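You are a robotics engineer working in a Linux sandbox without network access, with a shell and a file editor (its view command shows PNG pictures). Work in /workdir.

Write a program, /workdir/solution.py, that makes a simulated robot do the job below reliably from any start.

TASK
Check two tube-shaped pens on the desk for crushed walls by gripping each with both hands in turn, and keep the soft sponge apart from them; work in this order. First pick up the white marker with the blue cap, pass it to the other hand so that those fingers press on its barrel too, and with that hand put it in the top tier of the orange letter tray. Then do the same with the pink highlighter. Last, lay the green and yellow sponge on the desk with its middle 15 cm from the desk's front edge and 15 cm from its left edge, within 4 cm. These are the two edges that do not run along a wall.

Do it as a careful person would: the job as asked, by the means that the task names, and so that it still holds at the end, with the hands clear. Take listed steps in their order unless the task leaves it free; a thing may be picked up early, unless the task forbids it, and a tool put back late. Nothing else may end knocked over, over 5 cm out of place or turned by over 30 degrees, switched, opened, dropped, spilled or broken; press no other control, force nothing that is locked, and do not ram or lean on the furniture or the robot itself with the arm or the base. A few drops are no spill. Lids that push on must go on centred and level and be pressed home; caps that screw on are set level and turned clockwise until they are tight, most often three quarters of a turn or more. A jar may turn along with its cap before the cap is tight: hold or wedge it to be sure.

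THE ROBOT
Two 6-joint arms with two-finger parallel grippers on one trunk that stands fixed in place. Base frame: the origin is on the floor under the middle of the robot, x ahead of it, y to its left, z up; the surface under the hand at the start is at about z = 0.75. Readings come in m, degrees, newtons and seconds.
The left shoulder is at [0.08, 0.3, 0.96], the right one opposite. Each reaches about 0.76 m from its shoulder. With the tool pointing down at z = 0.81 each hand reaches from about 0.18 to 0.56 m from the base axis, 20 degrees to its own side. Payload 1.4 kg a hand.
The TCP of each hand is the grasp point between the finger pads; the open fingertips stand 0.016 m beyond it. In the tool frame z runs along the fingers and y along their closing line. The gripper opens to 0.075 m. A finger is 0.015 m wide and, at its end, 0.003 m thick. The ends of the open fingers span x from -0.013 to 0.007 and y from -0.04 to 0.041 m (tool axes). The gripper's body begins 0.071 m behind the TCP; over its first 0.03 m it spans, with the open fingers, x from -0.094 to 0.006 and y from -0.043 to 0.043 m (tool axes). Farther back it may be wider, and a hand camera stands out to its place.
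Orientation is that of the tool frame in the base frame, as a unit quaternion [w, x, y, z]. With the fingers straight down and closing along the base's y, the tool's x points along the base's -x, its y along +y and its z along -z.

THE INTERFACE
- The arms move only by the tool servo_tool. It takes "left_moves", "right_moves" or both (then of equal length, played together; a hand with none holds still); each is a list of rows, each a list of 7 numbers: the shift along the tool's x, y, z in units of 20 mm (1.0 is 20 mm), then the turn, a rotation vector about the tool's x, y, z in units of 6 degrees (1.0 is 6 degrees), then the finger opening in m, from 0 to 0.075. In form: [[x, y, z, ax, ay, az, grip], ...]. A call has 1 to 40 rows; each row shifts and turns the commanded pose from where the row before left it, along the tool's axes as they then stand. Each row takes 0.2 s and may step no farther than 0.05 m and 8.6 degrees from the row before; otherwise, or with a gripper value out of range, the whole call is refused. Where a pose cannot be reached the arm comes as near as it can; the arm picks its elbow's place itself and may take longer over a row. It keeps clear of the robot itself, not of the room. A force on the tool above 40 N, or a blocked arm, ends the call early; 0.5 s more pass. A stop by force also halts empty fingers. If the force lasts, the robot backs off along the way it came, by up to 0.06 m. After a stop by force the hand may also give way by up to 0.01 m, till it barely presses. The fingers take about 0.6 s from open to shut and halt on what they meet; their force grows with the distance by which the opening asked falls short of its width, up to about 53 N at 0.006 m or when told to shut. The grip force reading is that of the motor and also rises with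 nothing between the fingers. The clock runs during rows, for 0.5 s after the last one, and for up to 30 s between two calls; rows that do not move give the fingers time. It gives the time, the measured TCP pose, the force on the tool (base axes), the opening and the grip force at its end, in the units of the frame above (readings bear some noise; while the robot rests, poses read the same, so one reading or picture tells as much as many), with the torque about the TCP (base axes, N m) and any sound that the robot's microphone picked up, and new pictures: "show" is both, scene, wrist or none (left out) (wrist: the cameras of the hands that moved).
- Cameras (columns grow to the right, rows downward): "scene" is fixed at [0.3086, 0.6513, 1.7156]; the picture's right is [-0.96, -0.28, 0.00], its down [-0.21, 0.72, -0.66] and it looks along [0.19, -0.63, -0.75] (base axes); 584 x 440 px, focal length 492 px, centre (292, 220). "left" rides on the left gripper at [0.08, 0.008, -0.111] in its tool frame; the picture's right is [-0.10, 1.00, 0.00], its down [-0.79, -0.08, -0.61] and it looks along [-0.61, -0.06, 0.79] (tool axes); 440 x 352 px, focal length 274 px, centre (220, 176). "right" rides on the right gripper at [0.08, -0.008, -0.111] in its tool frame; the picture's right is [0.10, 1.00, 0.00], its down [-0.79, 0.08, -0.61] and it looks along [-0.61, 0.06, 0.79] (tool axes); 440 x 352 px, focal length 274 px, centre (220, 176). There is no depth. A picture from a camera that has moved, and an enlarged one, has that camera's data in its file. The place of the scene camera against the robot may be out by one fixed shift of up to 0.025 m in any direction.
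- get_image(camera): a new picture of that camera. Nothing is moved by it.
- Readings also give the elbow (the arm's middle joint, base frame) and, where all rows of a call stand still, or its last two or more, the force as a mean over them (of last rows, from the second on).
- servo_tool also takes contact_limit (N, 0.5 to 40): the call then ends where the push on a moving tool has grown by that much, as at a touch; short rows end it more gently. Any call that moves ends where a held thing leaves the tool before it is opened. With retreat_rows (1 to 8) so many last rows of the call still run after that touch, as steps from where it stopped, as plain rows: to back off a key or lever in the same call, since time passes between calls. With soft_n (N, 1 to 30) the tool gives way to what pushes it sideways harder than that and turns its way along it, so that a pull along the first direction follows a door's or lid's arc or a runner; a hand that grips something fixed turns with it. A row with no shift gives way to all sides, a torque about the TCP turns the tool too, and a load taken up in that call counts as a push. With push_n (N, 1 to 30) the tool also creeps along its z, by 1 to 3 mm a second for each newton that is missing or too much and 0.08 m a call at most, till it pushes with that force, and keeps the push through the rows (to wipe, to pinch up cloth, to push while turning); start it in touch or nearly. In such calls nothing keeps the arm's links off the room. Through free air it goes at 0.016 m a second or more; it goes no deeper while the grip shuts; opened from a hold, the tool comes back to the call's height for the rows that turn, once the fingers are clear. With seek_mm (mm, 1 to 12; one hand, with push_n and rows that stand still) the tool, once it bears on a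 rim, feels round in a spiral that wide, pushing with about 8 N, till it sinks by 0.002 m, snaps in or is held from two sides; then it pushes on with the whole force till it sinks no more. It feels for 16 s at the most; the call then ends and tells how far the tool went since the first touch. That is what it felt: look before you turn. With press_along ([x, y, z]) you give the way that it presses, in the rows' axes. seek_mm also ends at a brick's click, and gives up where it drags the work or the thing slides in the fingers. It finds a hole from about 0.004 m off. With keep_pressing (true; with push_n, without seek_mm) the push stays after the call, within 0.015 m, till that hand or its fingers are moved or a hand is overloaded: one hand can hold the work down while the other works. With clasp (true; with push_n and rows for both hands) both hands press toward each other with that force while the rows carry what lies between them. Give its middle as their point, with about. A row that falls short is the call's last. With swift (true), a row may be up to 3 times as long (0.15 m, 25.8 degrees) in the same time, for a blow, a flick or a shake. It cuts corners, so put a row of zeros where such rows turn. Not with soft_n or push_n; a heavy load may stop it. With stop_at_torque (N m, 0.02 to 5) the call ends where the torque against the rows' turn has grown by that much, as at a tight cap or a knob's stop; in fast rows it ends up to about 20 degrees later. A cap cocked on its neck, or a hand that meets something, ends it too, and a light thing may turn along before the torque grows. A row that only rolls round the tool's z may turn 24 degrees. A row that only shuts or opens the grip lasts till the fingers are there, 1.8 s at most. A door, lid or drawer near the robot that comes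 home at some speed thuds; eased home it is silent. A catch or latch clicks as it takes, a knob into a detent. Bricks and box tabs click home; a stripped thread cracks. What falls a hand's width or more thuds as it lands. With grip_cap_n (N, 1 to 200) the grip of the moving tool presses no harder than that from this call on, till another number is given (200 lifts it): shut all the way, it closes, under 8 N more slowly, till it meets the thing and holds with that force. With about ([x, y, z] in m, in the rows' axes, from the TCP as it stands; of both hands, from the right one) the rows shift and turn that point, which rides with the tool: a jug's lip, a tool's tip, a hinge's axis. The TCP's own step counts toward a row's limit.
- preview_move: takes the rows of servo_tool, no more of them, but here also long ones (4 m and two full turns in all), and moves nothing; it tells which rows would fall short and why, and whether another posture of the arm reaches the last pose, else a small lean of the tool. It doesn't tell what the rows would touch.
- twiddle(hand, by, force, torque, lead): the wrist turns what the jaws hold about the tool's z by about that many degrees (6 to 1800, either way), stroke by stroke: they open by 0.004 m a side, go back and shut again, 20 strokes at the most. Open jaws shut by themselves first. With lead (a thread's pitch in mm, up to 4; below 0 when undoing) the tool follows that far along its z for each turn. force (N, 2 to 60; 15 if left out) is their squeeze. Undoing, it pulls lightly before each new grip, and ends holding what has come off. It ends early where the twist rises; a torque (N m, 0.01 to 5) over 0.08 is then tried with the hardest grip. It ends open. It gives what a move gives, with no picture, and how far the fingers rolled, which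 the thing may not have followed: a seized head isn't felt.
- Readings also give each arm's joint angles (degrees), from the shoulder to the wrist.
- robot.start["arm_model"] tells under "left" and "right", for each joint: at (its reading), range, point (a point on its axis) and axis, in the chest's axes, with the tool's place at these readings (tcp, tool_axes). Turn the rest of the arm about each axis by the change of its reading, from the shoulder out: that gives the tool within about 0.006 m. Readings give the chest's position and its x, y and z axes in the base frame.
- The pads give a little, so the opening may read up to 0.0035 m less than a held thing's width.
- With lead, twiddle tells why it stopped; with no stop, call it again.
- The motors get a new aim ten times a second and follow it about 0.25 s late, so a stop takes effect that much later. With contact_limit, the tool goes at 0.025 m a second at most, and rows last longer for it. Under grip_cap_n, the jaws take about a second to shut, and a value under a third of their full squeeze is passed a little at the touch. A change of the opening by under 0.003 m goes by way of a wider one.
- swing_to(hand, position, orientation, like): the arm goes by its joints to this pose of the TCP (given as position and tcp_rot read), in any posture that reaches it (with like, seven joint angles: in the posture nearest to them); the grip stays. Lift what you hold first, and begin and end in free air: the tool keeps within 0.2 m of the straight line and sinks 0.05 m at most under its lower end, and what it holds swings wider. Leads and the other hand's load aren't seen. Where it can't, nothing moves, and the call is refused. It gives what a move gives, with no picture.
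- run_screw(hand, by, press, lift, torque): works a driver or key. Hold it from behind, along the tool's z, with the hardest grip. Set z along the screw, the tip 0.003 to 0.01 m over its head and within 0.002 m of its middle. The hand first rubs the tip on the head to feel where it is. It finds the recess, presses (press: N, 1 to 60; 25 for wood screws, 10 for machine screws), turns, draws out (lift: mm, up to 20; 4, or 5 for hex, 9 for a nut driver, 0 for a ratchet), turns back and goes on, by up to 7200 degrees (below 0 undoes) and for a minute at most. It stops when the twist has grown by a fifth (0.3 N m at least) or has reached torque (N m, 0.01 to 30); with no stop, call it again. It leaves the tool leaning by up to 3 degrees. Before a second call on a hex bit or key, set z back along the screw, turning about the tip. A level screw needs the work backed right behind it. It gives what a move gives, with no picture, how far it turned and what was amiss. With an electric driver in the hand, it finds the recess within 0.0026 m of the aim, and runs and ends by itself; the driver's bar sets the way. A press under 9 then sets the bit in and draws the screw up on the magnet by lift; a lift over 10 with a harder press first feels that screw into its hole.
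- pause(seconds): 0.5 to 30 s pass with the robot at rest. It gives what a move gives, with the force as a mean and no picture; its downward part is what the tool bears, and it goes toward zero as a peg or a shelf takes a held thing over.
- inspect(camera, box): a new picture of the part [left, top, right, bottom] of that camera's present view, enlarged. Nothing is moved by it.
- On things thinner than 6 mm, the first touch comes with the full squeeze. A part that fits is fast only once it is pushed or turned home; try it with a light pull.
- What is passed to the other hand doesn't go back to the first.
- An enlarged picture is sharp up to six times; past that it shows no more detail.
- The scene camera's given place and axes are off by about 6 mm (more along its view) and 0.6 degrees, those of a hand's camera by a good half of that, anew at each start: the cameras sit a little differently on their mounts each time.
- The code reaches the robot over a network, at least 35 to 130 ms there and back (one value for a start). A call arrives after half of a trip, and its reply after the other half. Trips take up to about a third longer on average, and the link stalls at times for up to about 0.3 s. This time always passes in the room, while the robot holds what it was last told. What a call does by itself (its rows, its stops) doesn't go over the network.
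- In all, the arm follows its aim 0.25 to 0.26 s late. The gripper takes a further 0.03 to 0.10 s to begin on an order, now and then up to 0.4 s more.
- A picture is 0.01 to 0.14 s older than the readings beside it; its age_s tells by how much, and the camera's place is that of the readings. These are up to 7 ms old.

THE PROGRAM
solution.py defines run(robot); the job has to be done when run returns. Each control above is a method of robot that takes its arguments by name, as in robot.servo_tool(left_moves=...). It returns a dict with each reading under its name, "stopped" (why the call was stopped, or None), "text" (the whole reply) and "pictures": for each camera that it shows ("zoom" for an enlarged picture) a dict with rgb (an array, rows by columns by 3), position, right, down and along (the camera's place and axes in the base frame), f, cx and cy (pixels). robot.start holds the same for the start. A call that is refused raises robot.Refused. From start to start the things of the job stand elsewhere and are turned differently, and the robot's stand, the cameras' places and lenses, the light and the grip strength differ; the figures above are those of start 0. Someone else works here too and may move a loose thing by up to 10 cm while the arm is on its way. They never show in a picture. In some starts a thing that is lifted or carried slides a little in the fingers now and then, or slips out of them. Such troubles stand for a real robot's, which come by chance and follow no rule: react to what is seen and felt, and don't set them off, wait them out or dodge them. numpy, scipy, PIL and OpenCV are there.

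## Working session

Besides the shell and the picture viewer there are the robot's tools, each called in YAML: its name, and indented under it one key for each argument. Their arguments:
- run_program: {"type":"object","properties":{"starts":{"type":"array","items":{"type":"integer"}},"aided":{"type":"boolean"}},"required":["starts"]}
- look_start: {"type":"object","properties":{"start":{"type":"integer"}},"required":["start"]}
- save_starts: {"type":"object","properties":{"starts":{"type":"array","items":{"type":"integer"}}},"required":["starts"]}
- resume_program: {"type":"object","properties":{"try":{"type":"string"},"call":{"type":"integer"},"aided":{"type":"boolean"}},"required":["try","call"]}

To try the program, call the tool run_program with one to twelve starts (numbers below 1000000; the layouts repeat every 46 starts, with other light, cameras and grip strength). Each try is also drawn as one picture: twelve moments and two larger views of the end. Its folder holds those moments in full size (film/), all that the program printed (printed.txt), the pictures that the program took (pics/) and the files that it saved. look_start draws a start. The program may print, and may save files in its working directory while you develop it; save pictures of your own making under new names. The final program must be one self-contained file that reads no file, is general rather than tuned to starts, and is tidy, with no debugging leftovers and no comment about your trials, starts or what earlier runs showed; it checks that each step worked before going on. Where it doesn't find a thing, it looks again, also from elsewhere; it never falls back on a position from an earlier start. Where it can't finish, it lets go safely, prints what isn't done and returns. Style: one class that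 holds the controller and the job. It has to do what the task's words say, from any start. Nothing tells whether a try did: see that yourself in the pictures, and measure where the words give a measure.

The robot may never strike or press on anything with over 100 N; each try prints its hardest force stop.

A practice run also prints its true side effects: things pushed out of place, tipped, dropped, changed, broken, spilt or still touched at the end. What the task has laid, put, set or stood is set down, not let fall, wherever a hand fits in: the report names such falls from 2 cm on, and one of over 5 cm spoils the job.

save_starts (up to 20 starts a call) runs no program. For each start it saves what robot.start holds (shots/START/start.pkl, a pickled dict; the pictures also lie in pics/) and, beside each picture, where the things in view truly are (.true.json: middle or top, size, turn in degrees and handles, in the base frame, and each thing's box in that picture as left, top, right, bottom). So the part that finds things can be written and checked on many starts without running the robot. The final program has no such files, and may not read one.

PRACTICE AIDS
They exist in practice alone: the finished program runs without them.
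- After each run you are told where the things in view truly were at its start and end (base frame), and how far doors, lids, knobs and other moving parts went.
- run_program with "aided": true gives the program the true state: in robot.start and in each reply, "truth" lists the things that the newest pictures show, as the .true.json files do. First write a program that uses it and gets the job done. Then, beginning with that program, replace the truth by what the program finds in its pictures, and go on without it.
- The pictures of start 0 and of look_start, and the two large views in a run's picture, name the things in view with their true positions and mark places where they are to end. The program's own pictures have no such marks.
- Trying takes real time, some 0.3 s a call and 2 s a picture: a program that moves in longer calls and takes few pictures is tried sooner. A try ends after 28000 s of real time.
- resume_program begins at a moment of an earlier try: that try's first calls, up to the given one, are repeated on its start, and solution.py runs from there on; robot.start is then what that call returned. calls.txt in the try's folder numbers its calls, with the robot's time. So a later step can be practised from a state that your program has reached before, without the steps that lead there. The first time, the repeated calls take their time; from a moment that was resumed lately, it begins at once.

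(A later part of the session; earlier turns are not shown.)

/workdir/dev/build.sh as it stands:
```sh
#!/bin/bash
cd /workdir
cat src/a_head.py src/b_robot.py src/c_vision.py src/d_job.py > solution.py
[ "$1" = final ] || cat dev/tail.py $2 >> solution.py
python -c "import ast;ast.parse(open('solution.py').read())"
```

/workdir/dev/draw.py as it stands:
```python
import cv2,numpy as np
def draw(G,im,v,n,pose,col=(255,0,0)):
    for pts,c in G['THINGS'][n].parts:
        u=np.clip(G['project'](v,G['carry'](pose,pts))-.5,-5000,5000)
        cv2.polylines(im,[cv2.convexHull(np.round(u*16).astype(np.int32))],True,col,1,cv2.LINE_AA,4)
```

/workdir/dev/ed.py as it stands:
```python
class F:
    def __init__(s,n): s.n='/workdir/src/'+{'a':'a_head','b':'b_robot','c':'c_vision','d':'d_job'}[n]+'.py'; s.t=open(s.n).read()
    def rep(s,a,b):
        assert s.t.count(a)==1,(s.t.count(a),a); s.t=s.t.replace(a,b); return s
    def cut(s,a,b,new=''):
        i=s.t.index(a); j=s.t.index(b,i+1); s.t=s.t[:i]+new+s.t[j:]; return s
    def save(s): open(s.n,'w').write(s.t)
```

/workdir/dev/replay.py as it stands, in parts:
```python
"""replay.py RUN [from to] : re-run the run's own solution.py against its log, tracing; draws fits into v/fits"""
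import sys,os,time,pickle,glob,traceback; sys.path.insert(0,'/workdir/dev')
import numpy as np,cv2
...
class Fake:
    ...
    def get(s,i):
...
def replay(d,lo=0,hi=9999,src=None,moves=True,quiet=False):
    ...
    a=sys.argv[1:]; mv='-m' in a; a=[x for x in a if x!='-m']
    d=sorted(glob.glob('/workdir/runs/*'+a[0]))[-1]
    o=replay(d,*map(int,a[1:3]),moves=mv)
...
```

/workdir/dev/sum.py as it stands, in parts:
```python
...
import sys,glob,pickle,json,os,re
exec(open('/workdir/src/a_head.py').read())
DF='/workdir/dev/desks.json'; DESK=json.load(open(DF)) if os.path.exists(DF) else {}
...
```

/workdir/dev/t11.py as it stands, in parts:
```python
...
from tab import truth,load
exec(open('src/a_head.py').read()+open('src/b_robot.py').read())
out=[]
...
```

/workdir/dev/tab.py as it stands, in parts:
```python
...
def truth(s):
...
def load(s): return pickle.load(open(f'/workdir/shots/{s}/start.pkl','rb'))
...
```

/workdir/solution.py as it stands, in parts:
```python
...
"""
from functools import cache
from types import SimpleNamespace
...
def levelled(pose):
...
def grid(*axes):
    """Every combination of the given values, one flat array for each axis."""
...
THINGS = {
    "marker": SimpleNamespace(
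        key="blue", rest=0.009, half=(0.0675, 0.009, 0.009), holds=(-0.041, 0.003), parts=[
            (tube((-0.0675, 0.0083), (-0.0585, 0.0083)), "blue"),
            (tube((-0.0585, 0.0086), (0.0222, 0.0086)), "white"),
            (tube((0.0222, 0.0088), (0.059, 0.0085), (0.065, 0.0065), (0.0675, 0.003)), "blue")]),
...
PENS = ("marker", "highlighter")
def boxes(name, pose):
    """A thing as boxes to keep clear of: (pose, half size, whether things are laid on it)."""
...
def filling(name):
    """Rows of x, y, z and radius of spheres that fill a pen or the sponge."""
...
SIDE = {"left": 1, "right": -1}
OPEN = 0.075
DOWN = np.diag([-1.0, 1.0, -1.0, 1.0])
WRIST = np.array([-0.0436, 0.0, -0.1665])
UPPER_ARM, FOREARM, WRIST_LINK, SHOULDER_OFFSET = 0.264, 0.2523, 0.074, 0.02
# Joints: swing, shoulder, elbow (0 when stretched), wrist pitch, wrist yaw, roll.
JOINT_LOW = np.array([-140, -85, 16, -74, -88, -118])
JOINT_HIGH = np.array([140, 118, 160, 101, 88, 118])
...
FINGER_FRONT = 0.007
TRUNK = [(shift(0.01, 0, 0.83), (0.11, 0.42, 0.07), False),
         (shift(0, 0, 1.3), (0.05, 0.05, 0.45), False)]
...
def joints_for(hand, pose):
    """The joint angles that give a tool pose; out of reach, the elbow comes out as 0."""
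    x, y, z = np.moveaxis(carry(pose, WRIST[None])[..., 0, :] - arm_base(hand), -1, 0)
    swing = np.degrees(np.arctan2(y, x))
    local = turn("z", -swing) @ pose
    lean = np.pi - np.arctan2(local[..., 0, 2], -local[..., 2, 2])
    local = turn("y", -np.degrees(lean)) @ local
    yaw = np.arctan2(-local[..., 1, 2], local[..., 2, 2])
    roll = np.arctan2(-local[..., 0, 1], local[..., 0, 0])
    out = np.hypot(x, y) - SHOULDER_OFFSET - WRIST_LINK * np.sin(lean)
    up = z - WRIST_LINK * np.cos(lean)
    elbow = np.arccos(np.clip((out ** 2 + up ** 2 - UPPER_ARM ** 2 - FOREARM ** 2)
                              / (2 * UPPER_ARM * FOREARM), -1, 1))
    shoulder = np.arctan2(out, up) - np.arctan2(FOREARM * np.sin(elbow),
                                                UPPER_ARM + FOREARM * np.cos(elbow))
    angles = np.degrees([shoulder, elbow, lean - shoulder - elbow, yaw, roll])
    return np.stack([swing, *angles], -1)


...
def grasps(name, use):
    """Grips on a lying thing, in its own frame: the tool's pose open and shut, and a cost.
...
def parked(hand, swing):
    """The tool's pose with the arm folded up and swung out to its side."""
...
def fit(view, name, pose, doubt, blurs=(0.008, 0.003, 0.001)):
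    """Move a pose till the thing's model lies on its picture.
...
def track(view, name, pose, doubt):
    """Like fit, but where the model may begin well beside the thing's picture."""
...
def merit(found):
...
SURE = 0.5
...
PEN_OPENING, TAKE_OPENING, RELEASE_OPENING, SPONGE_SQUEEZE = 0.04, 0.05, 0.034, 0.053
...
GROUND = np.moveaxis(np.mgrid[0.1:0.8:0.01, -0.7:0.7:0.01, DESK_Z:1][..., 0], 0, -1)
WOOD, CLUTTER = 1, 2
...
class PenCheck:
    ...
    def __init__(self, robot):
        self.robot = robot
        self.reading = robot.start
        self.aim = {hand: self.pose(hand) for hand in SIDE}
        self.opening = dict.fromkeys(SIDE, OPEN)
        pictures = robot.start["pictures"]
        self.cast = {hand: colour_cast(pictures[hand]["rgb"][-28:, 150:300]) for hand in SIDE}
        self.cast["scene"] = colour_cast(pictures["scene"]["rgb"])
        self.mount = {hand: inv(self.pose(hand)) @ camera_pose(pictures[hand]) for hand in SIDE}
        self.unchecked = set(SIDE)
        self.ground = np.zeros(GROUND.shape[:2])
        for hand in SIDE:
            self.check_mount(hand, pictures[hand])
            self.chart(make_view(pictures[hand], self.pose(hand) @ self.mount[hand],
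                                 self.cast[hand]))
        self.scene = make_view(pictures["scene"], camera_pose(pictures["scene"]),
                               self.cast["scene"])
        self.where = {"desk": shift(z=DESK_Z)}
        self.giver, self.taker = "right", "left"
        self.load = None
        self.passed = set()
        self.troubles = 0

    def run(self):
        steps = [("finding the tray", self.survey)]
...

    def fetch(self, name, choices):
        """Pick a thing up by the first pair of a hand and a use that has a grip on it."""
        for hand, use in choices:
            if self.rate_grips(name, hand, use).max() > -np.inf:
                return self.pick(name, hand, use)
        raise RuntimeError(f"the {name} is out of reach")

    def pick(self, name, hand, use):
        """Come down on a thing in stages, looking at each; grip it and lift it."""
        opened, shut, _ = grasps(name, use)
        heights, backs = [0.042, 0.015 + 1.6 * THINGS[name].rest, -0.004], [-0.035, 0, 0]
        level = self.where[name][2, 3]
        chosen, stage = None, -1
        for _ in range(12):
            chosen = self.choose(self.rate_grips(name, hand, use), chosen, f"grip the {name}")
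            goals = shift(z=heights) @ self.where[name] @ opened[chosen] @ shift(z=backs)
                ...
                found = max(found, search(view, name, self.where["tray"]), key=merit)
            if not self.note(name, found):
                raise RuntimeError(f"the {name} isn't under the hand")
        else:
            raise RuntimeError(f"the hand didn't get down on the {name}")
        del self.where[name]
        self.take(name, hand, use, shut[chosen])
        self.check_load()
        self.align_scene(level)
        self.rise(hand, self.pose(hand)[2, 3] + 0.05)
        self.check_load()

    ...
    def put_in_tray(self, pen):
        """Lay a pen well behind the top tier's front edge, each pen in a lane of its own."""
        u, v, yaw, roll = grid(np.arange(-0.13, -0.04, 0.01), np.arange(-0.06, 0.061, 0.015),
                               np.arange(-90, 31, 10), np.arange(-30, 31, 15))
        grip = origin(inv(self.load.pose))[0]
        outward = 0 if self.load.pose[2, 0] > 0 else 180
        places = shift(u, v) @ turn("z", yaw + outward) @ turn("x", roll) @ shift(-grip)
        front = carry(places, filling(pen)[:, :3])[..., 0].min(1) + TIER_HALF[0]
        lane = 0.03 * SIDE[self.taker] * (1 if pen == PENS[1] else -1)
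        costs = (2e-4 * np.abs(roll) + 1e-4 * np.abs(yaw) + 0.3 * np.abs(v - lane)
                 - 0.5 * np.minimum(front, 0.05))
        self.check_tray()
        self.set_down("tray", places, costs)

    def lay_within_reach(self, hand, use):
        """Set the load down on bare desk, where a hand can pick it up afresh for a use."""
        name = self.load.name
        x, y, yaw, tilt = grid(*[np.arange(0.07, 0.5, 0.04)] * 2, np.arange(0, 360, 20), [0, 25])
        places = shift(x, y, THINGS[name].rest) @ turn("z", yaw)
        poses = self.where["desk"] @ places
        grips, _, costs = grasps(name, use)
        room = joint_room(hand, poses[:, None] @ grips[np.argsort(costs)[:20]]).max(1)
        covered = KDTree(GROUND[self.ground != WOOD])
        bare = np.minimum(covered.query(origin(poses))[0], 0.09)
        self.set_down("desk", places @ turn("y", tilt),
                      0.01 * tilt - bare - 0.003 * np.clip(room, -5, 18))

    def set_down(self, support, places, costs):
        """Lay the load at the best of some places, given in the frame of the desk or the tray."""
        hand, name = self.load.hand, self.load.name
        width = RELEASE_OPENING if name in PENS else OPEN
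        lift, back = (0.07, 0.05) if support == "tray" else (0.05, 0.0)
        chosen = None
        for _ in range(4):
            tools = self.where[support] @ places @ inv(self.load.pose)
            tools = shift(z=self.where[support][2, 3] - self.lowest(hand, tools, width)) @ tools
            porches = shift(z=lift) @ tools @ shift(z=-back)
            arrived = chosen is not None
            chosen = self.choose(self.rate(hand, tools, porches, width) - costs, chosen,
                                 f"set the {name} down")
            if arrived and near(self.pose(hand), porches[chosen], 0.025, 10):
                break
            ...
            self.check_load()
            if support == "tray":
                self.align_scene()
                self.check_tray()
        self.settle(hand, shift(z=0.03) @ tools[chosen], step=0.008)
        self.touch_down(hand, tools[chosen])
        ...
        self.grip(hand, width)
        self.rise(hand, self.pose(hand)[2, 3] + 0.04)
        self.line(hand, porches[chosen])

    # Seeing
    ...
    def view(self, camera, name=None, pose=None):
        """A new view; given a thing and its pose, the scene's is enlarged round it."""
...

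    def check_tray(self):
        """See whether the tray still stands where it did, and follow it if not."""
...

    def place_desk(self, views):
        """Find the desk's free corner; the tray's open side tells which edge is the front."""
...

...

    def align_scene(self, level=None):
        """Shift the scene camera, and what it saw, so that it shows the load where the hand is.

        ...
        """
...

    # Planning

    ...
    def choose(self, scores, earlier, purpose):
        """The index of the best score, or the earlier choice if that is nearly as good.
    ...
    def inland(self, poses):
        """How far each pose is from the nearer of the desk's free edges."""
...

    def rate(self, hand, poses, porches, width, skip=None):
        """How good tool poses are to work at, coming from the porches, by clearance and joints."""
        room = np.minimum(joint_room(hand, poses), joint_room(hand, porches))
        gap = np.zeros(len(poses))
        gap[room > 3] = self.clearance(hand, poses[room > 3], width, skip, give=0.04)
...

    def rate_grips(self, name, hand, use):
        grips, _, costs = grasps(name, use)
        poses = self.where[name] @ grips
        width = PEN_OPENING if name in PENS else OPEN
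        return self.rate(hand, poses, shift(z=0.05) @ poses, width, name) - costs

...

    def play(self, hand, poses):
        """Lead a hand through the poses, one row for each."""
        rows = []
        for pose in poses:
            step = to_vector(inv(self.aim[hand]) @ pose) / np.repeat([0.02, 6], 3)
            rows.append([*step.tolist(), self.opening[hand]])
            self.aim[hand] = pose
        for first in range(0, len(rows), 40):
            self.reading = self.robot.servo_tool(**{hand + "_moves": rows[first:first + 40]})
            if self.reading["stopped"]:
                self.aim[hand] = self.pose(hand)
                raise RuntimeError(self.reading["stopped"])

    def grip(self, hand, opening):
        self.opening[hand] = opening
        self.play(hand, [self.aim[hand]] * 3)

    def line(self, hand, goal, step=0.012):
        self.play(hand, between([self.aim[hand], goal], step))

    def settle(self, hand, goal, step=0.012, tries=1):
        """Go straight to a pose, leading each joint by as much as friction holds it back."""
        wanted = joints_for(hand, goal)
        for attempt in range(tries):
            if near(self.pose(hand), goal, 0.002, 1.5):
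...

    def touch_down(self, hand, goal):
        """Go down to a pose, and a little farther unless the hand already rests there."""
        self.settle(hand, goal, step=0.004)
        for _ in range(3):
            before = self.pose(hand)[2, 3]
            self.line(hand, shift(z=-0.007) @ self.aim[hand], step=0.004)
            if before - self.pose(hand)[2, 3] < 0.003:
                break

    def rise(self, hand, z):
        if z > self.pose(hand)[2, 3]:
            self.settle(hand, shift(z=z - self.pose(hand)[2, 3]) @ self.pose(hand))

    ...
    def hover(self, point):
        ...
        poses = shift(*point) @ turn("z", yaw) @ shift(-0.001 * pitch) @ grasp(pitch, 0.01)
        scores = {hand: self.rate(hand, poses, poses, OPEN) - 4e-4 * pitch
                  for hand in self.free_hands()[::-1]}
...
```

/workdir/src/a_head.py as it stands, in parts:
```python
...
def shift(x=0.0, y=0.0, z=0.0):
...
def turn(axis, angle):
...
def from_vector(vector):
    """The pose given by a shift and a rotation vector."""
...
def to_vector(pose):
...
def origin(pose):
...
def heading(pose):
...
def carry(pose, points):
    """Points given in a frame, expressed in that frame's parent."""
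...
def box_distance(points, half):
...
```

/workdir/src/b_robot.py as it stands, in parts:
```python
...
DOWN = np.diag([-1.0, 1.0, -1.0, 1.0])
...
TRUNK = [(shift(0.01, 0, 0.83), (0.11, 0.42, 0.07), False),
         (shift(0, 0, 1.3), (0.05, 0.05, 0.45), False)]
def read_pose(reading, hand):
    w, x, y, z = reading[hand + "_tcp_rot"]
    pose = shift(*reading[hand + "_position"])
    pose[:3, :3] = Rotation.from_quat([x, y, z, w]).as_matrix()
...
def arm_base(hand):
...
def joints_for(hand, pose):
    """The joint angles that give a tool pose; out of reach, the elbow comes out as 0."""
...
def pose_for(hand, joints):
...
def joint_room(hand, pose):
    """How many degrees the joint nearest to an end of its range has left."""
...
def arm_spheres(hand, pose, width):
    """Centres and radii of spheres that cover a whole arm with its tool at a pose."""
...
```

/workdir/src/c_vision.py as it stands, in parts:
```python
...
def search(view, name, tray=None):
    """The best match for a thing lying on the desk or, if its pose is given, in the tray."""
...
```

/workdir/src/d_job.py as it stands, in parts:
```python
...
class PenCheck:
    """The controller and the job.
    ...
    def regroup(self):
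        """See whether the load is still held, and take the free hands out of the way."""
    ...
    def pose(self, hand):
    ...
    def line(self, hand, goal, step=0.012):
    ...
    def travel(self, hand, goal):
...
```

```bash
cd /workdir && python dev/replay.py 013_start6 76 104 -m 2>&1 | grep -v "search scene" | cut -c1-150; python -c "
import pickle; L=pickle.load(open('runs/013_start6/log.pkl','rb'))
for i in (83,84,85,86): print(i,L[i][0],L[i][2].get('left_joint angles'),L[i][2].get('clock'))
L=pickle.load(open('runs/013_start2/log.pkl','rb')); print(L[63][2]['left_joint angles'],L[64][2]['left_joint angles']); print([j['range'] for j in L[0][2]['arm_model']['left']['joints']] if 'joints' in L[0][2]['arm_model']['left'] else L[0][2]['arm_model']['left'].keys())"
cat > dev/t13.py <<'E'
import sys,glob; sys.path.insert(0,'/workdir/dev')
from replay import *
o=replay('/workdir/runs/013_start34',8,20,moves=False); G=o['G']; job=o['job']; globals().update({k:v for k,v in G.items() if k!='print'})
np.set_printoptions(precision=3)
print(job.where['desk'][:2,3],heading(job.where['desk']),job.load.pose, job.load.hand)
Image.fromarray((job.ground*127).astype(np.uint8)).resize((700,350),0).save('v/c.png')
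E
python dev/t13.py | grep -v "PRINT\|lay_with\|set_down"
```

```text
 76 hand_over.grip r n3 [ 416 -207  845] lag [ 1 -1  1] F[1 0 0] w39.6/0  
 77 hand_over.line r n5 [ 382 -246  871] lag [ 1  0 -3] F[ 2  1 -2] w39.6/0  
 78 stand_aside.travel r n33 [ 144 -530 1078] lag [ 1 -2 -3] F[ 1  0 -2] w39.6/0  
 78 put_in_tray highlighter
 79   fit scene tray s0.96 v0.98 d [0 0 0 0 0 0] err [13  2  0] 0
 79 set_down tray
 80 set_down.travel l n30 [ 697  227 1040] lag [-5  0  0] F[-4  0  0] w14.6/59  cpu 1.6
 81   track zoom high s0.85 v0.84 d [-4 29  0  0  0  4] err [ -4  24 -31] 1
 82   fit scene tray s0.95 v0.96 d [0 0 0 0 0 0] err [ 28 -23   0] 0
 83 set_down.travel l n7 [ 714  205 1039] lag [-3  2 -1] F[-8  1 -2] w14.6/58  
 84   track zoom high s0.85 v0.84 d [0 0 0 0 0 3] err [ 13  -3 -29] 1
 85   fit scene tray s0.95 v0.95 d [0 0 0 0 0 0] err [ 29 -23   0] 0
 86 settle.line l n11 [747 219 910] lag [-14   1 -63] F[10 -3 -4] w14.6/59 stopped in row 11 (left hand): the arm was blocked; the commanded pose is n
 86 PRINT Trouble in passing the highlighter into the top tier: stopped in row 11 (left hand): the arm was blocked; the commanded pose is now the meas
 86 put_in_tray highlighter
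 87   fit scene tray s0.95 v0.92 d [0 0 0 0 0 0] err [ 29 -23   0] 0
 87 set_down tray
 88 set_down.travel l n11 [ 706  198 1084] lag [-4  3 44] F[-14   5  -6] w14.6/58  
 89   track zoom high s0.83 v0.72 d [-12 -37   0   0   0   3] err [ 49 -50  48] 1
 90   fit scene tray s0.95 v0.96 d [0 0 0 0 0 0] err [24 15  0] 0
 91 set_down.travel l n5 [ 700  235 1054] lag [-6  2 14] F[-9  2 -6] w14.6/59  
 92   track zoom high s0.89 v0.82 d [10 24  0  0  0  4] err [ 16  24 -14] 2
 93   fit scene tray s0.95 v0.97 d [ 0 -1  0  0  0  0] err [ 25 -12   0] 0
 94 set_down.travel l n6 [ 702  209 1078] lag [-5  3 38] F[-9  4 -5] w14.6/59  
 95   track zoom high s0.74 v0.82 d [ 1 18  0  0  0  8] err [  8  13 -31] 6
 96   fit scene tray s0.95 v0.97 d [0 0 0 0 0 0] err [ 31 -29   0] 0
 97 set_down.travel l n7 [ 708  192 1080] lag [-5  2 40] F[1 0 1] w14.6/58  
 98   track zoom high s0.73 v0.82 d [-1 -2  0  0  0  7] err [ 14  -5 -31] 5
 99   fit scene tray s0.95 v0.96 d [0 0 0 0 0 0] err [ 32 -27   0] 0
100 settle.line l n11 [755 204 986] lag [-3 -2 13] F[10 -3 -1] w14.6/59  
101 settle.line l n4 [ 759  203 1017] lag [ 2 -2 59] F[-1  0  0] w14.6/59  
102 touch_down.line l n2 [760 202 989] lag [ 2 -3 38] F[-16   4  -4] w14.6/58  
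103 touch_down.line l n2 [759 204 987] lag [ 1 -2 43] F[-9  2 -1] w14.6/59  
104 set_down.grip l n3 [761 203 989] lag [ 3 -2 45] F[-4  0  0] w33.5/0  
83 servo_tool [13.5, 50.3, 0.0, 42.2, 24.5, 118.4, 29.4] 168.5
84 inspect None None
85 get_image None None
86 servo_tool [11.3, 74.1, 0.0, 19.9, 31.2, 116.4, 28.3] 173.6
[18.9, 53.2, 0.0, 57.5, 0.8, 116.0, 27.9] [19.0, 53.0, 0.0, 57.5, -0.1, 116.1, 27.9]
dict_keys(['at', 'range', 'point', 'axis', 'slides', 'tcp', 'tool_axes'])
  8   search zoom mark s0.80 v0.91 at [678 -10 759] 166 err [-11   5   0] -1
  8 pick marker right move
 11   fit right mark s0.87 v0.90 d [ 1  8  8  0 -3  3] err [-13  -2   8] 1
 11   search right mark s0.82 v0.94 at [689 -13 759] 166 err [1 1 0] -1
 13   fit right mark s0.88 v0.87 d [-3  2 -2  0 -2  1] err [-11  -5   6] 1
 15   fit right mark s0.75 v0.55 d [-4 -8 -8  0 -3  7] err [-6 -4 -1] -1
 15   search right mark s0.76 v0.57 at [687 -11 759] 175 err [-3 -2  1] -2
 17   fit right mark s0.91 v0.73 d [ 5  0 -3  0 -7  0] err [-18  -7  -3] 0
 18   track zoom mark s0.87 v0.90 d [-9 -9  0  0  0 -1] err [-11   5   0] -1
 20   fit right mark s0.87 v0.88 d [-8  0 -2  0 -3  0] err [-10  -5  -4] 0
[ 0.434 -0.22 ] -0.29153827236129354 [[ 0.582 -0.004 -0.813 -0.016]
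 [-0.007 -1.     0.     0.   ]
 [-0.813  0.006 -0.582  0.035]
 [ 0.     0.     0.     1.   ]] right
```

```bash
cd /workdir && cat > dev/t14.py <<'E'
import sys,glob; sys.path.insert(0,'/workdir/dev')
import pickle,numpy as np
exec(open('src/a_head.py').read()+open('src/b_robot.py').read())
d=sorted(glob.glob('/workdir/runs/*'+sys.argv[1]))[-1]; lo,hi=int(sys.argv[2]),int(sys.argv[3]); h=sys.argv[4]
L=pickle.load(open(d+'/log.pkl','rb')); np.set_printoptions(precision=1,suppress=True,linewidth=200)
times=[l.split()[1] for l in open(d+'/calls.txt')]
aim=read_pose(L[0][2],h)
for i,(n,k,r) in enumerate(L):
    js=[]
    for row in k.get(h+'_moves',[]) if n=='servo_tool' else []:
        aim=aim@from_vector(np.array(row[:6])*np.repeat([.02,6],3)); js.append(joints_for(h,aim))
    if lo<=i<=hi:
        T={t['name']:t for t in r.get('truth') or []}
        print(i,times[i-1],n[:5],T.get(sys.argv[5],{}).get('centre'),end=' ')
        if js: print('read',r[h+'_position'],joints_for(h,read_pose(r,h))[1:4],'aim',js[-1][1:4],'rows sh',np.array(js)[-8:,1],end='')
        print()
E
python dev/t14.py 013_start6 79 104 left highlighter; python dev/replay.py 013_start6 76 104 >/dev/null; python dev/mont.py v/c.png 4 1 v/fits/081.png v/fits/084.png v/fits/089.png v/fits/092.png
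```

```text
79 156.4 get_i [0.42, -0.2, 0.837] 
80 164.5 servo [0.72, 0.244, 1.073] read [0.6968, 0.2273, 1.0405] [42.  42.8 31.8] aim [43.  41.7 31.4] rows sh [30.8 30.  32.2 34.3 36.5 38.6 40.8 43. ]
81 164.6 inspe [0.72, 0.244, 1.073] 
82 165.1 get_i [0.72, 0.244, 1.073] 
83 168.5 servo [0.736, 0.224, 1.07] read [0.7142, 0.2049, 1.039] [50.1 28.9 38. ] aim [51.  27.3 38.3] rows sh [42.  43.8 45.6 47.4 49.2 51.  51. ]
84 168.6 inspe [0.736, 0.224, 1.07] 
85 169.0 get_i [0.736, 0.224, 1.07] 
86 173.6 servo [0.778, 0.234, 1.039] read [0.7472, 0.2186, 0.9096] [73.2  8.  44. ] aim [72.6  0.5 43.6] rows sh [56.1 57.5 59.1 60.8 62.6 64.8 67.4 72.6]
87 173.7 get_i [0.777, 0.235, 1.045] 
88 177.6 servo [0.695, 0.226, 1.039] read [0.7062, 0.1982, 1.084] [43.7 34.8 32.3] aim [42.2 36.5 29.5] rows sh [59.7 56.6 53.6 50.7 47.8 45.  42.2 42.2]
89 177.6 inspe [0.696, 0.226, 1.041] 
90 178.0 get_i [0.701, 0.225, 1.024] 
91 180.8 servo [0.717, 0.253, 1.068] read [0.7001, 0.2352, 1.0541] [40.6 44.3 28.7] aim [37.7 44.6 25.2] rows sh [39.1 36.4 37.1 37.7 37.7]
92 180.8 inspe [0.718, 0.253, 1.071] 
93 181.3 get_i [0.723, 0.252, 1.097] 
94 184.1 servo [0.722, 0.229, 1.114] read [0.7019, 0.2094, 1.0783] [41.9 38.5 31.3] aim [40.  40.4 27.5] rows sh [34.4 35.8 37.2 38.6 40.  40. ]
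95 184.2 inspe [0.722, 0.229, 1.114] 
96 184.5 get_i [0.722, 0.229, 1.114] 
97 187.5 servo [0.728, 0.211, 1.116] read [0.7083, 0.1916, 1.0804] [46.  30.8 35.1] aim [43.7 33.6 30.8] rows sh [34.9 36.7 38.4 40.2 42.  43.7 43.7]
98 187.6 inspe [0.728, 0.211, 1.116] 
99 188.0 get_i [0.728, 0.211, 1.116] 
100 191.4 servo [0.772, 0.222, 1.096] read [0.7546, 0.2037, 0.9863] [66.5 10.5 39.1] aim [63.2 10.9 34.4] rows sh [49.2 50.7 52.3 54.  55.9 58.  60.3 63.2]
101 192.8 servo [0.762, 0.225, 1.06] read [0.7594, 0.2033, 1.0174] [58.9 23.9 25.9] aim [59.7 22.5 24.8] rows sh [61.9 60.9 60.2 59.7]
102 193.7 servo [0.771, 0.223, 1.014] read [0.7596, 0.2023, 0.9894] [60.4 25.8 24.7] aim [59.8 23.9 23.3] rows sh [59.8 59.8]
103 194.7 servo [0.774, 0.223, 1.022] read [0.7592, 0.2036, 0.9871] [60.3 26.2 24.7] aim [60.  25.1 21.9] rows sh [59.9 60. ]
104 196.1 servo [0.782, 0.217, 0.942] read [0.7609, 0.2032, 0.9894] [60.5 25.9 24.1] aim [60.  25.1 21.9] rows sh [60. 60. 60.]
```

View /workdir/v/c.png

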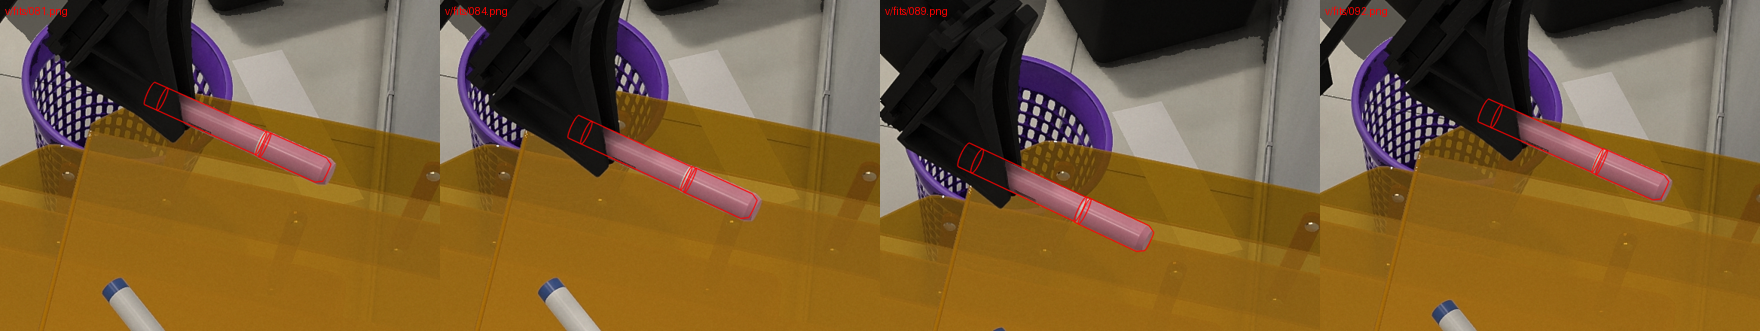

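```bash
cd /workdir && cat > dev/x1.py <<'E'

def _exp(robot):
    np.set_printoptions(precision=1,suppress=True,linewidth=200)
    j=PenCheck(robot); j.regroup()
    def rows(h,poses):
        out=[]; a=j.aim[h]
        for p in poses: out.append([*(to_vector(inv(a)@p)/np.repeat([.02,6],3)).tolist(),.04]); a=p
        return out
    h='right'
    j.travel(h,shift(.4,-.2,.87)@DOWN)
    for y,z,yaw,pitch in[(-.176,.765,17,15),(-.176,.765,17,0),(-.176,.765,0,40),(0,.765,30,15),(-.3,.765,0,30),(-.45,.765,0,30),(-.1,.765,90,0),(-.1,.765,130,0),(-.1,.82,20,15),(-.1,.80,20,15)]:
        P=[shift(x,y,z)@turn('z',yaw)@turn('y',-pitch)@DOWN for x in np.arange(.33,.137,-.005)]
        r=robot.preview_move(**{h+'_moves':rows(h,P)})
        import re
        m=re.search(r'row (\d+): ([^;]*)',r['text'])
        if m:
            k=int(m.group(1))-1; c,rad=arm_spheres(h,P[k],.04); o=norm(c-arm_base(h),axis=1)>.1
            g=np.where(o,box_distance(carry(inv(TRUNK[0][0]),c),TRUNK[0][1])-rad,1)
            print(y,z,yaw,pitch,'x %.3f'%P[k][0,3],m.group(2),'gap %.3f'%g.min(),c[g.argmin()]*1e3,rad[g.argmin()],'room %d'%joint_room(h,P[k]))
        else: print(r['text'][:200])
    print(robot.preview_move(right_moves=[[0,0,0,0,0,0,.04]])['text'][:300])
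    def watch(h,n=4):
        o=[]
        for _ in range(n):
            o.append(int(1e3*(j.pose(h)-j.aim[h])[2,3])); j.reading=robot.pause(seconds=.5)
        return o
    j.line(h,shift(.33,-.176,.82)@turn('y',-30)@DOWN); j.line(h,shift(.23,-.176,.82)@turn('y',-30)@DOWN); print([l for l in j.reading['text'].split('\n') if 'reach' in l],(j.pose(h)-j.aim[h])[:3,3]*1e3)
    for dx in(0,.02):
        g=shift(dx)@j.pose(h); t=j.reading['clock']
        try:
            j.reading=robot.swing_to(hand=h,position=origin(g).tolist(),orientation=j.reading[h+'_tcp_rot']); j.aim[h]=g; print('swing',j.reading['clock']-t,(j.pose(h)-g)[:3,3]*1e3,j.reading['text'][-200:].split('\n')[-1])
        except robot.Refused as e: print(e)
        o=[]
        for d in([.04,.03,.03],[-.04,-.03,-.03]): j.line(h,shift(*d)@j.aim[h]); o.append((j.pose(h)-j.aim[h])[:3,3]*1e3)
        print(*o)
    h='left'
    def at(e): return pose_for(h,[10,62-e/2,e,52-e/2,20,28])
    j.travel(h,at(70))
    for e in(50,35,25,18,10,2):
        for step in(.008,):
            j.line(h,at(e),step); a=watch(h); j.line(h,shift(z=-.03)@j.aim[h],.004); b=watch(h); j.line(h,shift(z=.03)@j.aim[h],.012); c=watch(h); j.travel(h,at(70)); print(e,a,b,c,watch(h))
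_run=_exp
E
dev/build.sh dev dev/x1.py
```

```text
(no output)
```

run_program:
  starts: [6]
  aided: true

```text
start 6: the program crashed; ended at 170 s after 121 calls; force stops 0; side effects: none; picture: runs/014_start6/film.png
truly, at the start (base frame, m): marker pen middle [0.508, -0.148, 0.759], turned -171.0 degrees; third letter tray top [0.811, 0.274, 0.934], turned -46.0 degrees; highlighter middle [0.351, -0.205, 0.758], turned -47.0 degrees; sponge middle [0.414, -0.014, 0.766]; eraser middle [0.422, -0.323, 0.756], turned -45.0 degrees; lower front tray link middle [0.675, 0.141, 0.825], turned to 0.0 degrees (shut 0.0, open 39.0); upper front tray link middle [0.728, 0.193, 0.914], turned to 0.0 degrees (shut 0.0, open 39.0); three-tier letter tray middle [0.704, 0.169, 0.784], turned -46.0 degrees; second tray tier middle [0.774, 0.237, 0.856], turned to 0.0 degrees (shut 0.0, open 39.0); lower rear tray link middle [0.797, 0.26, 0.825], turned to 0.0 degrees (shut 0.0, open 39.0); third tray tier middle [0.827, 0.289, 0.945], turned to 0.0 degrees (shut 0.0, open 39.0)
truly, at the end (base frame, m): marker pen middle [0.508, -0.148, 0.759], turned -171.0 degrees; third letter tray top [0.811, 0.274, 0.934], turned -46.0 degrees; highlighter middle [0.351, -0.205, 0.758], turned -47.0 degrees; sponge middle [0.414, -0.014, 0.766]; desk top top [0.929, -0.271, 0.75], turned -45.0 degrees; upper front tray link middle [0.728, 0.193, 0.914], turned to -0.0 degrees (shut 0.0, open 39.0); eraser middle [0.422, -0.323, 0.756], turned -45.0 degrees; third tray tier middle [0.827, 0.289, 0.945], turned to 0.0 degrees (shut 0.0, open 39.0); second tray tier middle [0.774, 0.237, 0.856], turned to 0.0 degrees (shut 0.0, open 39.0); upper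 rear tray link middle [0.851, 0.313, 0.914], turned to -0.0 degrees (shut 0.0, open 39.0); lower rear tray link middle [0.797, 0.26, 0.825], turned to -0.0 degrees (shut 0.0, open 39.0); lower front tray link middle [0.675, 0.141, 0.825], turned to -0.0 degrees (shut 0.0, open 39.0); three-tier letter tray middle [0.704, 0.169, 0.784], turned -46.0 degrees
truly, parts that move: lower front tray link turns from 0 (shut) to 39 (open) degrees: 0 at the start, 0 to 0 on the way, -0 at the end; upper front tray link turns from 0 (shut) to 39 (open) degrees: 0 at the start, 0 to 0 on the way, -0 at the end; second tray tier turns from 0 (shut) to 39 (open) degrees: 0 at the start, 0 to 0 on the way, 0 at the end; lower rear tray link turns from 0 (shut) to 39 (open) degrees: 0 at the start, 0 to 0 on the way, -0 at the end; third tray tier turns from 0 (shut) to 39 (open) degrees: 0 at the start, 0 to 0 on the way, 0 at the end; upper rear tray link turns from 0 (shut) to 39 (open) degrees: 0 at the start, 0 to 0 on the way, -0 at the end
 40 x 0.315 the arm would meet the robot's body gap 0.032 [ 170.5 -184.   800.4] 0.018 room 15
0 0.765 30 15 x 0.270 the arm would meet the robot's body gap 0.035 [173.5 -65.  858.1] 0.018 room 59
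-0.3 0.765 0 30 x 0.310 the arm would meet the robot's body gap 0.036 [ 173.8 -308.   824.9] 0.018 room 14
-0.45 0.765 0 30 x 0.205 the arm would meet the robot's body gap 0.020 [  68.8 -458.   824.9] 0.018 room 12
-0.1 0.765 90 0 x 0.220 the arm would meet the robot's body gap 0.053 [179. -47. 813.] 0.006 room 44
-0.1 0.765 130 0 x 0.265 the arm would meet the robot's body gap 0.052 [177.7 -59.7 821. ] 0.006 room 40
-0.1 0.82 20 15 x 0.190 the arm would meet the robot's body gap -0.005 [  83.7 -147.2  913.1] 0.018 room 32
-0.1 0.8 20 15 x 0.200 the arm would meet the robot's body gap -0.025 [  93.7 -147.2  893.1] 0.018 room 31
every row is in reach
[] [2.9 1.3 2.6]
swing 0.7999999999999972 [ 0.2 -0.2  0. ] chest axes: [[1.0, 0.0, 0.0], [0.0, 1.0, 0.0], [0.0, 0.0, 1.0]]
[-1.6 -0.7 -0. ] [-0.  -0.5 -0. ]
swing 0.7999999999999972 [-3.2 -2.2 -1.4] chest axes: [[1.0, 0.0, 0.0], [0.0, 1.0, 0.0], [0.0, 0.0, 1.0]]
[-0.3 -1.2 -0.9] [ 0.9 -1.4 -0.3]
50 [4, 4, 4, 4] [10, 10, 10, 9] [0, 0, 0, 0] [-5, -5, -5, -5]
35 [10, 10, 10, 10] [7, 6, 6, 6] [2, 2, 2, 2] [-6, -5, -5, -5]
25 [2, 5, 5, 5] [5, 4, 4, 4] [6, 7, 7, 6] [-5, -5, -5, -5]
18 [0, -14, -17, -17] [0, 0, 0, 0] [-4, -7, -7, -7] [-5, -5, -5, -5]
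Traceback (most recent call last):
  File "solution.py", line 1225, in run
    _run(p)
    ~~~~^^^
  File "solution.py", line 1268, in _exp
    j.line(h,at(e),step); a=watch(h); j.line(h,shift(z=-.03)@j.aim[h],.004); b=watch(h); j.line(h,shift(z=.03)@j.aim[h],.012); c=watch(h); j.travel(h,at(70)); print(e,a,b,c,watch(h))
                                                                                                                                           ~~~~~~~~^^^^^^^^^^
  File "solution.py", line 1175, in travel
    self.play(hand, between([self.aim[hand], *self.route(hand, goal)], 0.04))
    ~~~~~~~~~^^^^^^^^^^^^^^^^^^^^^^^^^^^^^^^^^^^^^^^^^^^^^^^^^^^^^^^^^^^^^^^^
  File "solution.py", line 1140, in play
    raise RuntimeError(self.reading["stopped"])
RuntimeError: stopped in row 21 (left hand): the arm was blocked; the commanded pose is now the measured one
```

```bash
cd /workdir && head -3 runs/014_start6/printed.txt; python dev/t14.py 014_start6 104 121 left x | grep servo; python - <<'E'
import pickle
L=pickle.load(open('/workdir/runs/014_start6/log.pkl','rb'))
for i in range(105,len(L)): print(i,L[i][0][:5],L[i][2]['clock'],L[i][2]['left_position'][2],L[i][2]['left_joint angles'],L[i][2]['left_contact_force'])
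print(L[0][2]['arm_model']['left']['range'])
E
```

```text
-0.176 0.765 17 15 x 0.285 the arm would meet the robot's body gap 0.038 [ 176.4 -217.6  858.1] 0.018 room 31
-0.176 0.765 17 0 x 0.185 the arm would meet the robot's body gap -0.033 [ 103.2 -209.4  885. ] 0.018 room 25
-0.176 0.765 0 40 x 0.315 the arm would meet the robot's body gap 0.032 [ 170.5 -184.   800.4] 0.018 room 15
106 148.4 servo None read [0.7287, 0.3839, 1.0678] [56.  12.1 46.4] aim [57. 10. 47.] rows sh [35.4 37.3 39.4 41.7 44.3 47.3 51.  57. ]
111 154.9 servo None read [0.7295, 0.3843, 1.0458] [50.1 29.6 33.5] aim [51.2 28.1 34.7] rows sh [55.5 54.5 53.7 53.  52.4 52.  51.6 51.2]
116 160.3 servo None read [0.729, 0.3855, 1.0624] [57.2 10.6 47.6] aim [57. 10. 47.] rows sh [52.3 53.9 57. ]
121 169.9 servo None read [0.6387, 0.3688, 0.9982] [28.  72.8 17.9] aim [27. 70. 17.] rows sh [36.8 35.2 33.5 31.9 30.3 28.6 27.  27. ]
105 pause 145.5 1.0275 [-10.5, 27.5, 0.0, 83.5, 3.7, 69.8, -28.0] [4.4, 0.4, 1.3]
106 servo 148.4 1.0678 [-10.4, 56.8, 0.0, 24.3, 33.6, 69.8, -28.0] [-4.9, -1.6, -1.1]
107 pause 149.5 1.0509 [-10.4, 59.2, 0.0, 22.0, 35.3, 69.8, -28.0] [10.3, 1.6, 3.0]
108 pause 150.6 1.0579 [-10.4, 58.8, 0.0, 22.1, 34.5, 69.8, -28.0] [8.0, 1.8, 1.3]
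109 pause 151.6 1.0583 [-10.4, 58.8, 0.0, 22.1, 34.5, 69.8, -28.0] [10.0, 1.8, 1.4]
110 pause 152.7 1.0551 [-10.4, 58.8, 0.0, 22.6, 34.5, 69.7, -28.0] [8.3, 1.3, 0.9]
111 servo 154.9 1.0458 [-10.4, 50.2, 0.0, 43.0, 20.0, 69.7, -28.0] [-14.1, -2.9, -5.4]
112 pause 155.9 1.0326 [-10.4, 50.3, 0.0, 43.7, 21.9, 69.9, -28.2] [-15.6, -3.5, -4.8]
113 pause 157.0 1.0405 [-10.4, 50.3, 0.0, 42.7, 21.9, 69.9, -28.2] [-12.0, -3.2, -3.5]
114 pause 158.0 1.0406 [-10.4, 50.3, 0.0, 42.7, 21.9, 69.9, -28.2] [-11.3, -1.9, -4.1]
115 pause 159.1 1.0407 [-10.4, 50.4, 0.0, 42.6, 21.9, 69.9, -28.2] [-10.7, -3.4, -3.4]
116 servo 160.3 1.0624 [-10.5, 57.4, 0.0, 23.8, 34.1, 69.9, -28.2] [7.2, 1.4, 2.8]
117 pause 161.3 1.0523 [-10.5, 58.9, 0.0, 22.5, 35.0, 69.9, -28.2] [10.7, 1.1, 1.5]
118 pause 162.4 1.0603 [-10.5, 58.4, 0.0, 22.5, 34.2, 69.9, -28.2] [9.6, 1.4, 2.0]
119 pause 163.4 1.0569 [-10.5, 58.4, 0.0, 23.0, 34.2, 69.9, -28.2] [9.7, 1.3, 2.4]
120 pause 164.5 1.0569 [-10.5, 58.4, 0.0, 23.0, 34.2, 69.9, -28.2] [8.6, 2.0, 1.9]
121 servo 169.9 0.9982 [-10.6, 28.1, 0.0, 86.4, 4.2, 69.6, -28.2] [-5.6, -1.5, -3.5]
[[-148.0, 173.0], [-88.0, 118.0], [0.0, 0.0], [2.0, 175.0], [-88.0, 88.0], [2.0, 178.0], [-118.0, 118.0]]
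```

```bash
cd /workdir && python dev/t14.py 013_start2 61 68 left x | cut -c1-110 | grep read; python - <<'E'
import sys; sys.path.insert(0,'/workdir/dev')
from ed import F
F('a').rep('from functools import cache','import re\nfrom functools import cache').save()
b=F('b')
b.rep('''JOINT_LOW = np.array([-140, -85, 16, -74, -88, -118])''','''JOINT_LOW = np.array([-140, -85, 26, -74, -88, -118])''')
b.rep('''# Joints: swing, shoulder, elbow (0 when stretched), wrist pitch, wrist yaw, roll.
''','''# Joints: swing, shoulder, elbow, wrist pitch, wrist yaw, roll. A nearly straight arm sways,
# so the elbow is kept bent.
LEAST_BEND = 23
''')
b.rep('''out of reach, the elbow comes out as 0."""''','''out of reach, those that come nearest."""''')
b.rep('''/ (2 * UPPER_ARM * FOREARM), -1, 1))''','''/ (2 * UPPER_ARM * FOREARM), -1, np.cos(np.radians(LEAST_BEND))))''')
b.rep('(shift(0.01, 0, 0.83), (0.11, 0.42, 0.07), False)','(shift(0, 0, 0.79), (0.165, 0.44, 0.07), False)')
b.save()
d=F('d')
d.cut('    def play(self','    def grip(self','''    def play(self, hand, poses):
        """Lead a hand through the poses, one row for each."""
        for first in range(0, len(poses), 40):
            part = [self.aim[hand], *poses[first:first + 40]]
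            rows = [[*(to_vector(inv(a) @ b) / ROW_UNITS).tolist(), self.opening[hand]]
                    for a, b in zip(part, part[1:])]
            self.reading = reply = self.robot.servo_tool(**{hand + "_moves": rows})
            self.aim[hand] = part[-1]
            short = [float(gap) for gap in re.findall(r"short by ([\\d.]+) m", reply["text"])]
            if reply["stopped"] or short:
                self.stay()
            if reply["stopped"] or any(short):
                raise RuntimeError(reply["stopped"] or f"the {hand} arm fell short")

    def stay(self):
        """Aim both hands at where they are: after a move is cut short, their aim isn't known."""
        for hand in SIDE:
            self.aim[hand] = self.pose(hand)
            with suppress(self.robot.Refused):
                self.reading = self.robot.swing_to(hand=hand,
                                                   position=self.reading[hand + "_position"],
                                                   orientation=self.reading[hand + "_tcp_rot"])

''')
d.cut('    def touch_down','    def rise','''    def touch_down(self, hand, goal):
        """Go down to a pose, and on till the hand lags by more than friction accounts for."""
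        slack = 0.033 * norm(origin(goal)[:2] - arm_base(hand)[:2])
        self.settle(hand, shift(z=0.3 * slack) @ goal, step=0.004)
        for _ in range(7):
            if self.pose(hand)[2, 3] - self.aim[hand][2, 3] > slack:
                return
            self.line(hand, shift(z=-0.003 - 0.3 * slack) @ self.aim[hand], step=0.004)
        raise RuntimeError("the hand met nothing to rest on")

''')
d.cut('    def check_tray','    def place_desk','''    def check_tray(self, offset):
        """See where the tray stands now, with what lies in it, for an arm off by that offset."""
        tray = self.where["tray"]
        found = fit(self.view("scene"), "tray", tray, (0.1, 0.1, 0, 0, 0, 15), (0.03, 0.015, 0.005))
        for name, pose in self.where.items():
            if merit(found) > SURE and pose[2, 3] >= tray[2, 3]:
                self.where[name] = offset @ found.pose @ inv(tray) @ pose

''')
d.cut('    def align_scene','    # Planning','''    def offset(self, level=None):
        """The level shift from where the scene camera shows the load to where the arm reads it.

        level is the load's height, where that is known better than the arm reads it.
        """
        name = self.load.name
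        held = levelled(self.pose(self.load.hand) @ self.load.pose)
        held[2, 3] = level or held[2, 3]
        found = track(self.view("scene", name, held), name, held, (0.016, 0.016, 0, 0, 0, 4))
        if found.score < 0.6 or found.shown < 0.4:
            return shift()
        offset = origin(held)[:2] - origin(found.pose)[:2]
        if level is None:
            sight = origin(held) - origin(self.scene.pose)
            # Along the line of sight, a misread height accounts for a share of the shift.
            offset -= sight[:2] * (sight[:2] @ offset) / (sight @ (sight * [1, 1, 0.5]))
        return shift(*offset)

''')
d.rep('''        self.align_scene(level)
''','''        self.scene.pose = self.offset(level) @ self.scene.pose
''')
d.rep('''                self.align_scene()
                self.check_tray()
''','''                self.check_tray(self.offset())
''')
d.rep('''        self.check_tray()
''','''        self.check_tray(shift())
''')
d.rep('''            chosen = self.choose(self.rate(hand, tools, porches, width) - costs, chosen,
                                 f"set the {name} down")
''','''            scores = np.where(joint_room(hand, porches) > 0, self.rate(hand, tools, width), -np.inf)
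            chosen = self.choose(scores - costs, chosen, f"set the {name} down")
''')
d.rep('''        self.rise(hand, self.pose(hand)[2, 3] + 0.04)
        self.line(hand, porches[chosen])
''','''        self.rise(hand, self.pose(hand)[2, 3] + 0.02)
        self.settle(hand, porches[chosen])
''')
d.cut('    def rate(self','        gap = np.zeros','''    def rate(self, hand, poses, width, skip=None):
        """How good tool poses are to come down to, by clearance and by the room in the joints."""
        room = np.minimum(joint_room(hand, poses), joint_room(hand, shift(z=0.03) @ poses))
''')
d.rep('''        poses = self.where[name] @ grips
        width = PEN_OPENING if name in PENS else OPEN
        return self.rate(hand, poses, shift(z=0.05) @ poses, width, name) - costs''','''        width = PEN_OPENING if name in PENS else OPEN
        return self.rate(hand, self.where[name] @ grips, width, name) - costs''')
d.rep('self.rate(hand, poses, poses, OPEN)','self.rate(hand, poses, OPEN)')
d.cut('        x, y, yaw, tilt = grid','    def set_down','''        x, y, yaw = grid(*[np.arange(0.07, 0.5, 0.04)] * 2, np.arange(0, 360, 20))
        places = shift(x, y, THINGS[name].rest) @ turn("z", yaw)
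        poses = self.where["desk"] @ places
        grips, _, costs = grasps(name, use)
        room = joint_room(hand, poses[:, None] @ grips[np.argsort(costs)[:20]]).max(1)
        bare = KDTree(GROUND[self.ground != WOOD]).query(origin(poses))[0]
        pitch = np.degrees(np.arcsin(self.load.pose[2, 0]))
        self.set_down("desk", places @ turn("y", pitch - np.clip(pitch, -42, 42)),
                      -np.minimum(bare, 0.09) - 0.003 * np.minimum(room, 18))

''')
d.cut('    def fetch','    def pick','''    def fetch(self, name, choices):
        """Pick a thing up by the first pair of a hand and a use that has a grip on it.

        After every two misses in a row, the next pair gets the first turn.
        """
        first = self.misses // 2 % len(choices)
        self.misses += 1
        for hand, use in choices[first:] + choices[:first]:
            if self.rate_grips(name, hand, use).max() > -np.inf:
                self.pick(name, hand, use)
                self.misses = 0
                return
        raise RuntimeError(f"the {name} is out of reach")

''')
d.rep('''        self.troubles = 0

''','''        self.troubles = self.misses = 0

''')
d.save()
F('a').rep('from functools','from contextlib import suppress\nfrom functools').save()
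F('b').rep('OPEN = 0.075\n','OPEN = 0.075\nROW_UNITS = np.repeat([0.02, 6], 3)\n').save()
E
cat > dev/plan.py <<'E'
"""offline feasibility over layouts with moved things"""
import sys,json,time; sys.path.insert(0,'/workdir/dev')
from tab import truth,load
exec(open('/workdir/solution.py').read().split('# ======== development')[0])
NM={'marker':'marker pen','highlighter':'highlighter','sponge':'sponge','tray':'third letter tray'}
def P(t):
    if 'corners' in t:
        c=np.array(t['corners'])[:,:2]; k=max([c[1]-c[0],c[2]-c[1]],key=norm); y=np.degrees(np.arctan2(k[1],k[0]))
    else: y=t['yaw']
    return shift(*t.get('centre',t.get('top')))@turn('z',y)
def job(s):
    T=truth(s); j=PenCheck(SimpleNamespace(start=load(s))); j.at={h:parked(h,70) for h in SIDE}; j.pose=lambda h:j.at[h]
    for n in NM:
        if NM[n] in T: j.where[n]=P(T[NM[n]])@turn('z',90*(n=='tray'))
    j.where['desk']=j.where['tray']@turn('z',-90)@shift(-.16,-.75,-.184); return j
if __name__=='__main__':
    import collections; rng=np.random.default_rng(0); C=collections.Counter()
    for s in range(46):
        j=job(s)
        for n in(*PENS,'sponge'):
            if n not in j.where: continue
            p0=j.where[n]; ch=[('right','give'),('right','move'),('left','move')][n=='sponge':]
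            for k in range(7):
                a=rng.uniform(0,6.3); p=p0 if k==0 else shift(*rng.uniform(.05,.1)*np.array([np.cos(a),np.sin(a)]))@p0@turn('z',rng.uniform(-15,15))
                f=filling(n)
                if k and (j.inland(p)<.03 or min((box_distance(carry(inv(b[0])@p,f[:,:3]),b[1])-f[:,3]).min() for m,q in j.where.items() if m not in(n,'desk') for b in boxes(m,q))<.01): continue
                j.where[n]=p; r=next((c for c in ch if j.rate_grips(n,*c).max()>-np.inf),None); C[n[0],k>0,r]+=1
                if r is None or (k==0 and r!=ch[0]): print(s,n,k,r,origin(p).round(2),int(heading(p)))
            del j.where[n]
    for k in sorted(C,key=str): print(k,C[k])
E
dev/build.sh dev; time python dev/plan.py
```

```text
61 131.4 servo None read [0.7135, 0.1321, 0.977] [52.5 38.7 25.4] aim [53.7 37.1 24.9] rows sh [45.1 46.3 47.4
62 134.2 servo None read [0.7222, 0.1305, 0.9667] [52.9 43.3 16.4] aim [54.4 43.8 18.6] rows sh [53.8 53.8 53.
63 135.2 servo None read [0.7247, 0.1299, 0.967] [53.1 44.  14.3] aim [54.7 44.8 17.3] rows sh [54.5 54.7]
64 136.7 servo None read [0.7259, 0.1287, 0.9714] [53.  43.8 13.8] aim [54.7 44.8 17.3] rows sh [54.7 54.7 54.
65 138.9 servo None read [0.7172, 0.134, 1.0097] [46.5 51.1  7.7] aim [51.5 35.2 22.8] rows sh [54.  53.4 52.9
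66 140.6 servo None read [0.6619, 0.1294, 1.0296] [34.7 62.1 14.1] aim [40.5 45.8 30.2] rows sh [49.  46.7 44.
67 149.6 servo None read [0.2473, 0.5361, 1.0167] [-31.5 119.3  38.9] aim [-26.5 102.8  52.8] rows sh [-20.  -
68 152.1 servo None read [0.1294, 0.5307, 1.0127] [-38.3 117.7  56.4] aim [-34. 100.  69.] rows sh [-28.4 -29.
2 marker 0 ('right', 'move') [ 0.58 -0.13  0.76] 1
2 highlighter 0 ('right', 'move') [ 0.29 -0.16  0.76] -162
11 highlighter 0 ('right', 'move') [ 0.26 -0.17  0.76] -157
15 highlighter 4 None [ 0.14 -0.25  0.76] 43
23 highlighter 0 ('right', 'move') [ 0.29 -0.17  0.76] -174
24 marker 0 ('right', 'move') [0.47 0.2  0.76] 86
34 marker 0 ('right', 'move') [ 0.69 -0.02  0.76] 168
34 marker 3 None [ 0.74 -0.01  0.76] 173
34 highlighter 0 ('right', 'move') [ 0.58 -0.09  0.76] -78
37 highlighter 0 ('right', 'move') [ 0.29 -0.24  0.76] 150
('h', False, ('right', 'give')) 41
('h', False, ('right', 'move')) 5
('h', True, ('right', 'give')) 205
('h', True, ('right', 'move')) 22
('h', True, None) 1
('m', False, ('right', 'give')) 43
('m', False, ('right', 'move')) 3
('m', True, ('left', 'move')) 2
('m', True, ('right', 'give')) 159
('m', True, ('right', 'move')) 24
('m', True, None) 1
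('s', False, ('right', 'move')) 46
('s', True, ('right', 'move')) 140
real	0m39.537s
user	0m39.415s
sys	0m0.252s
```

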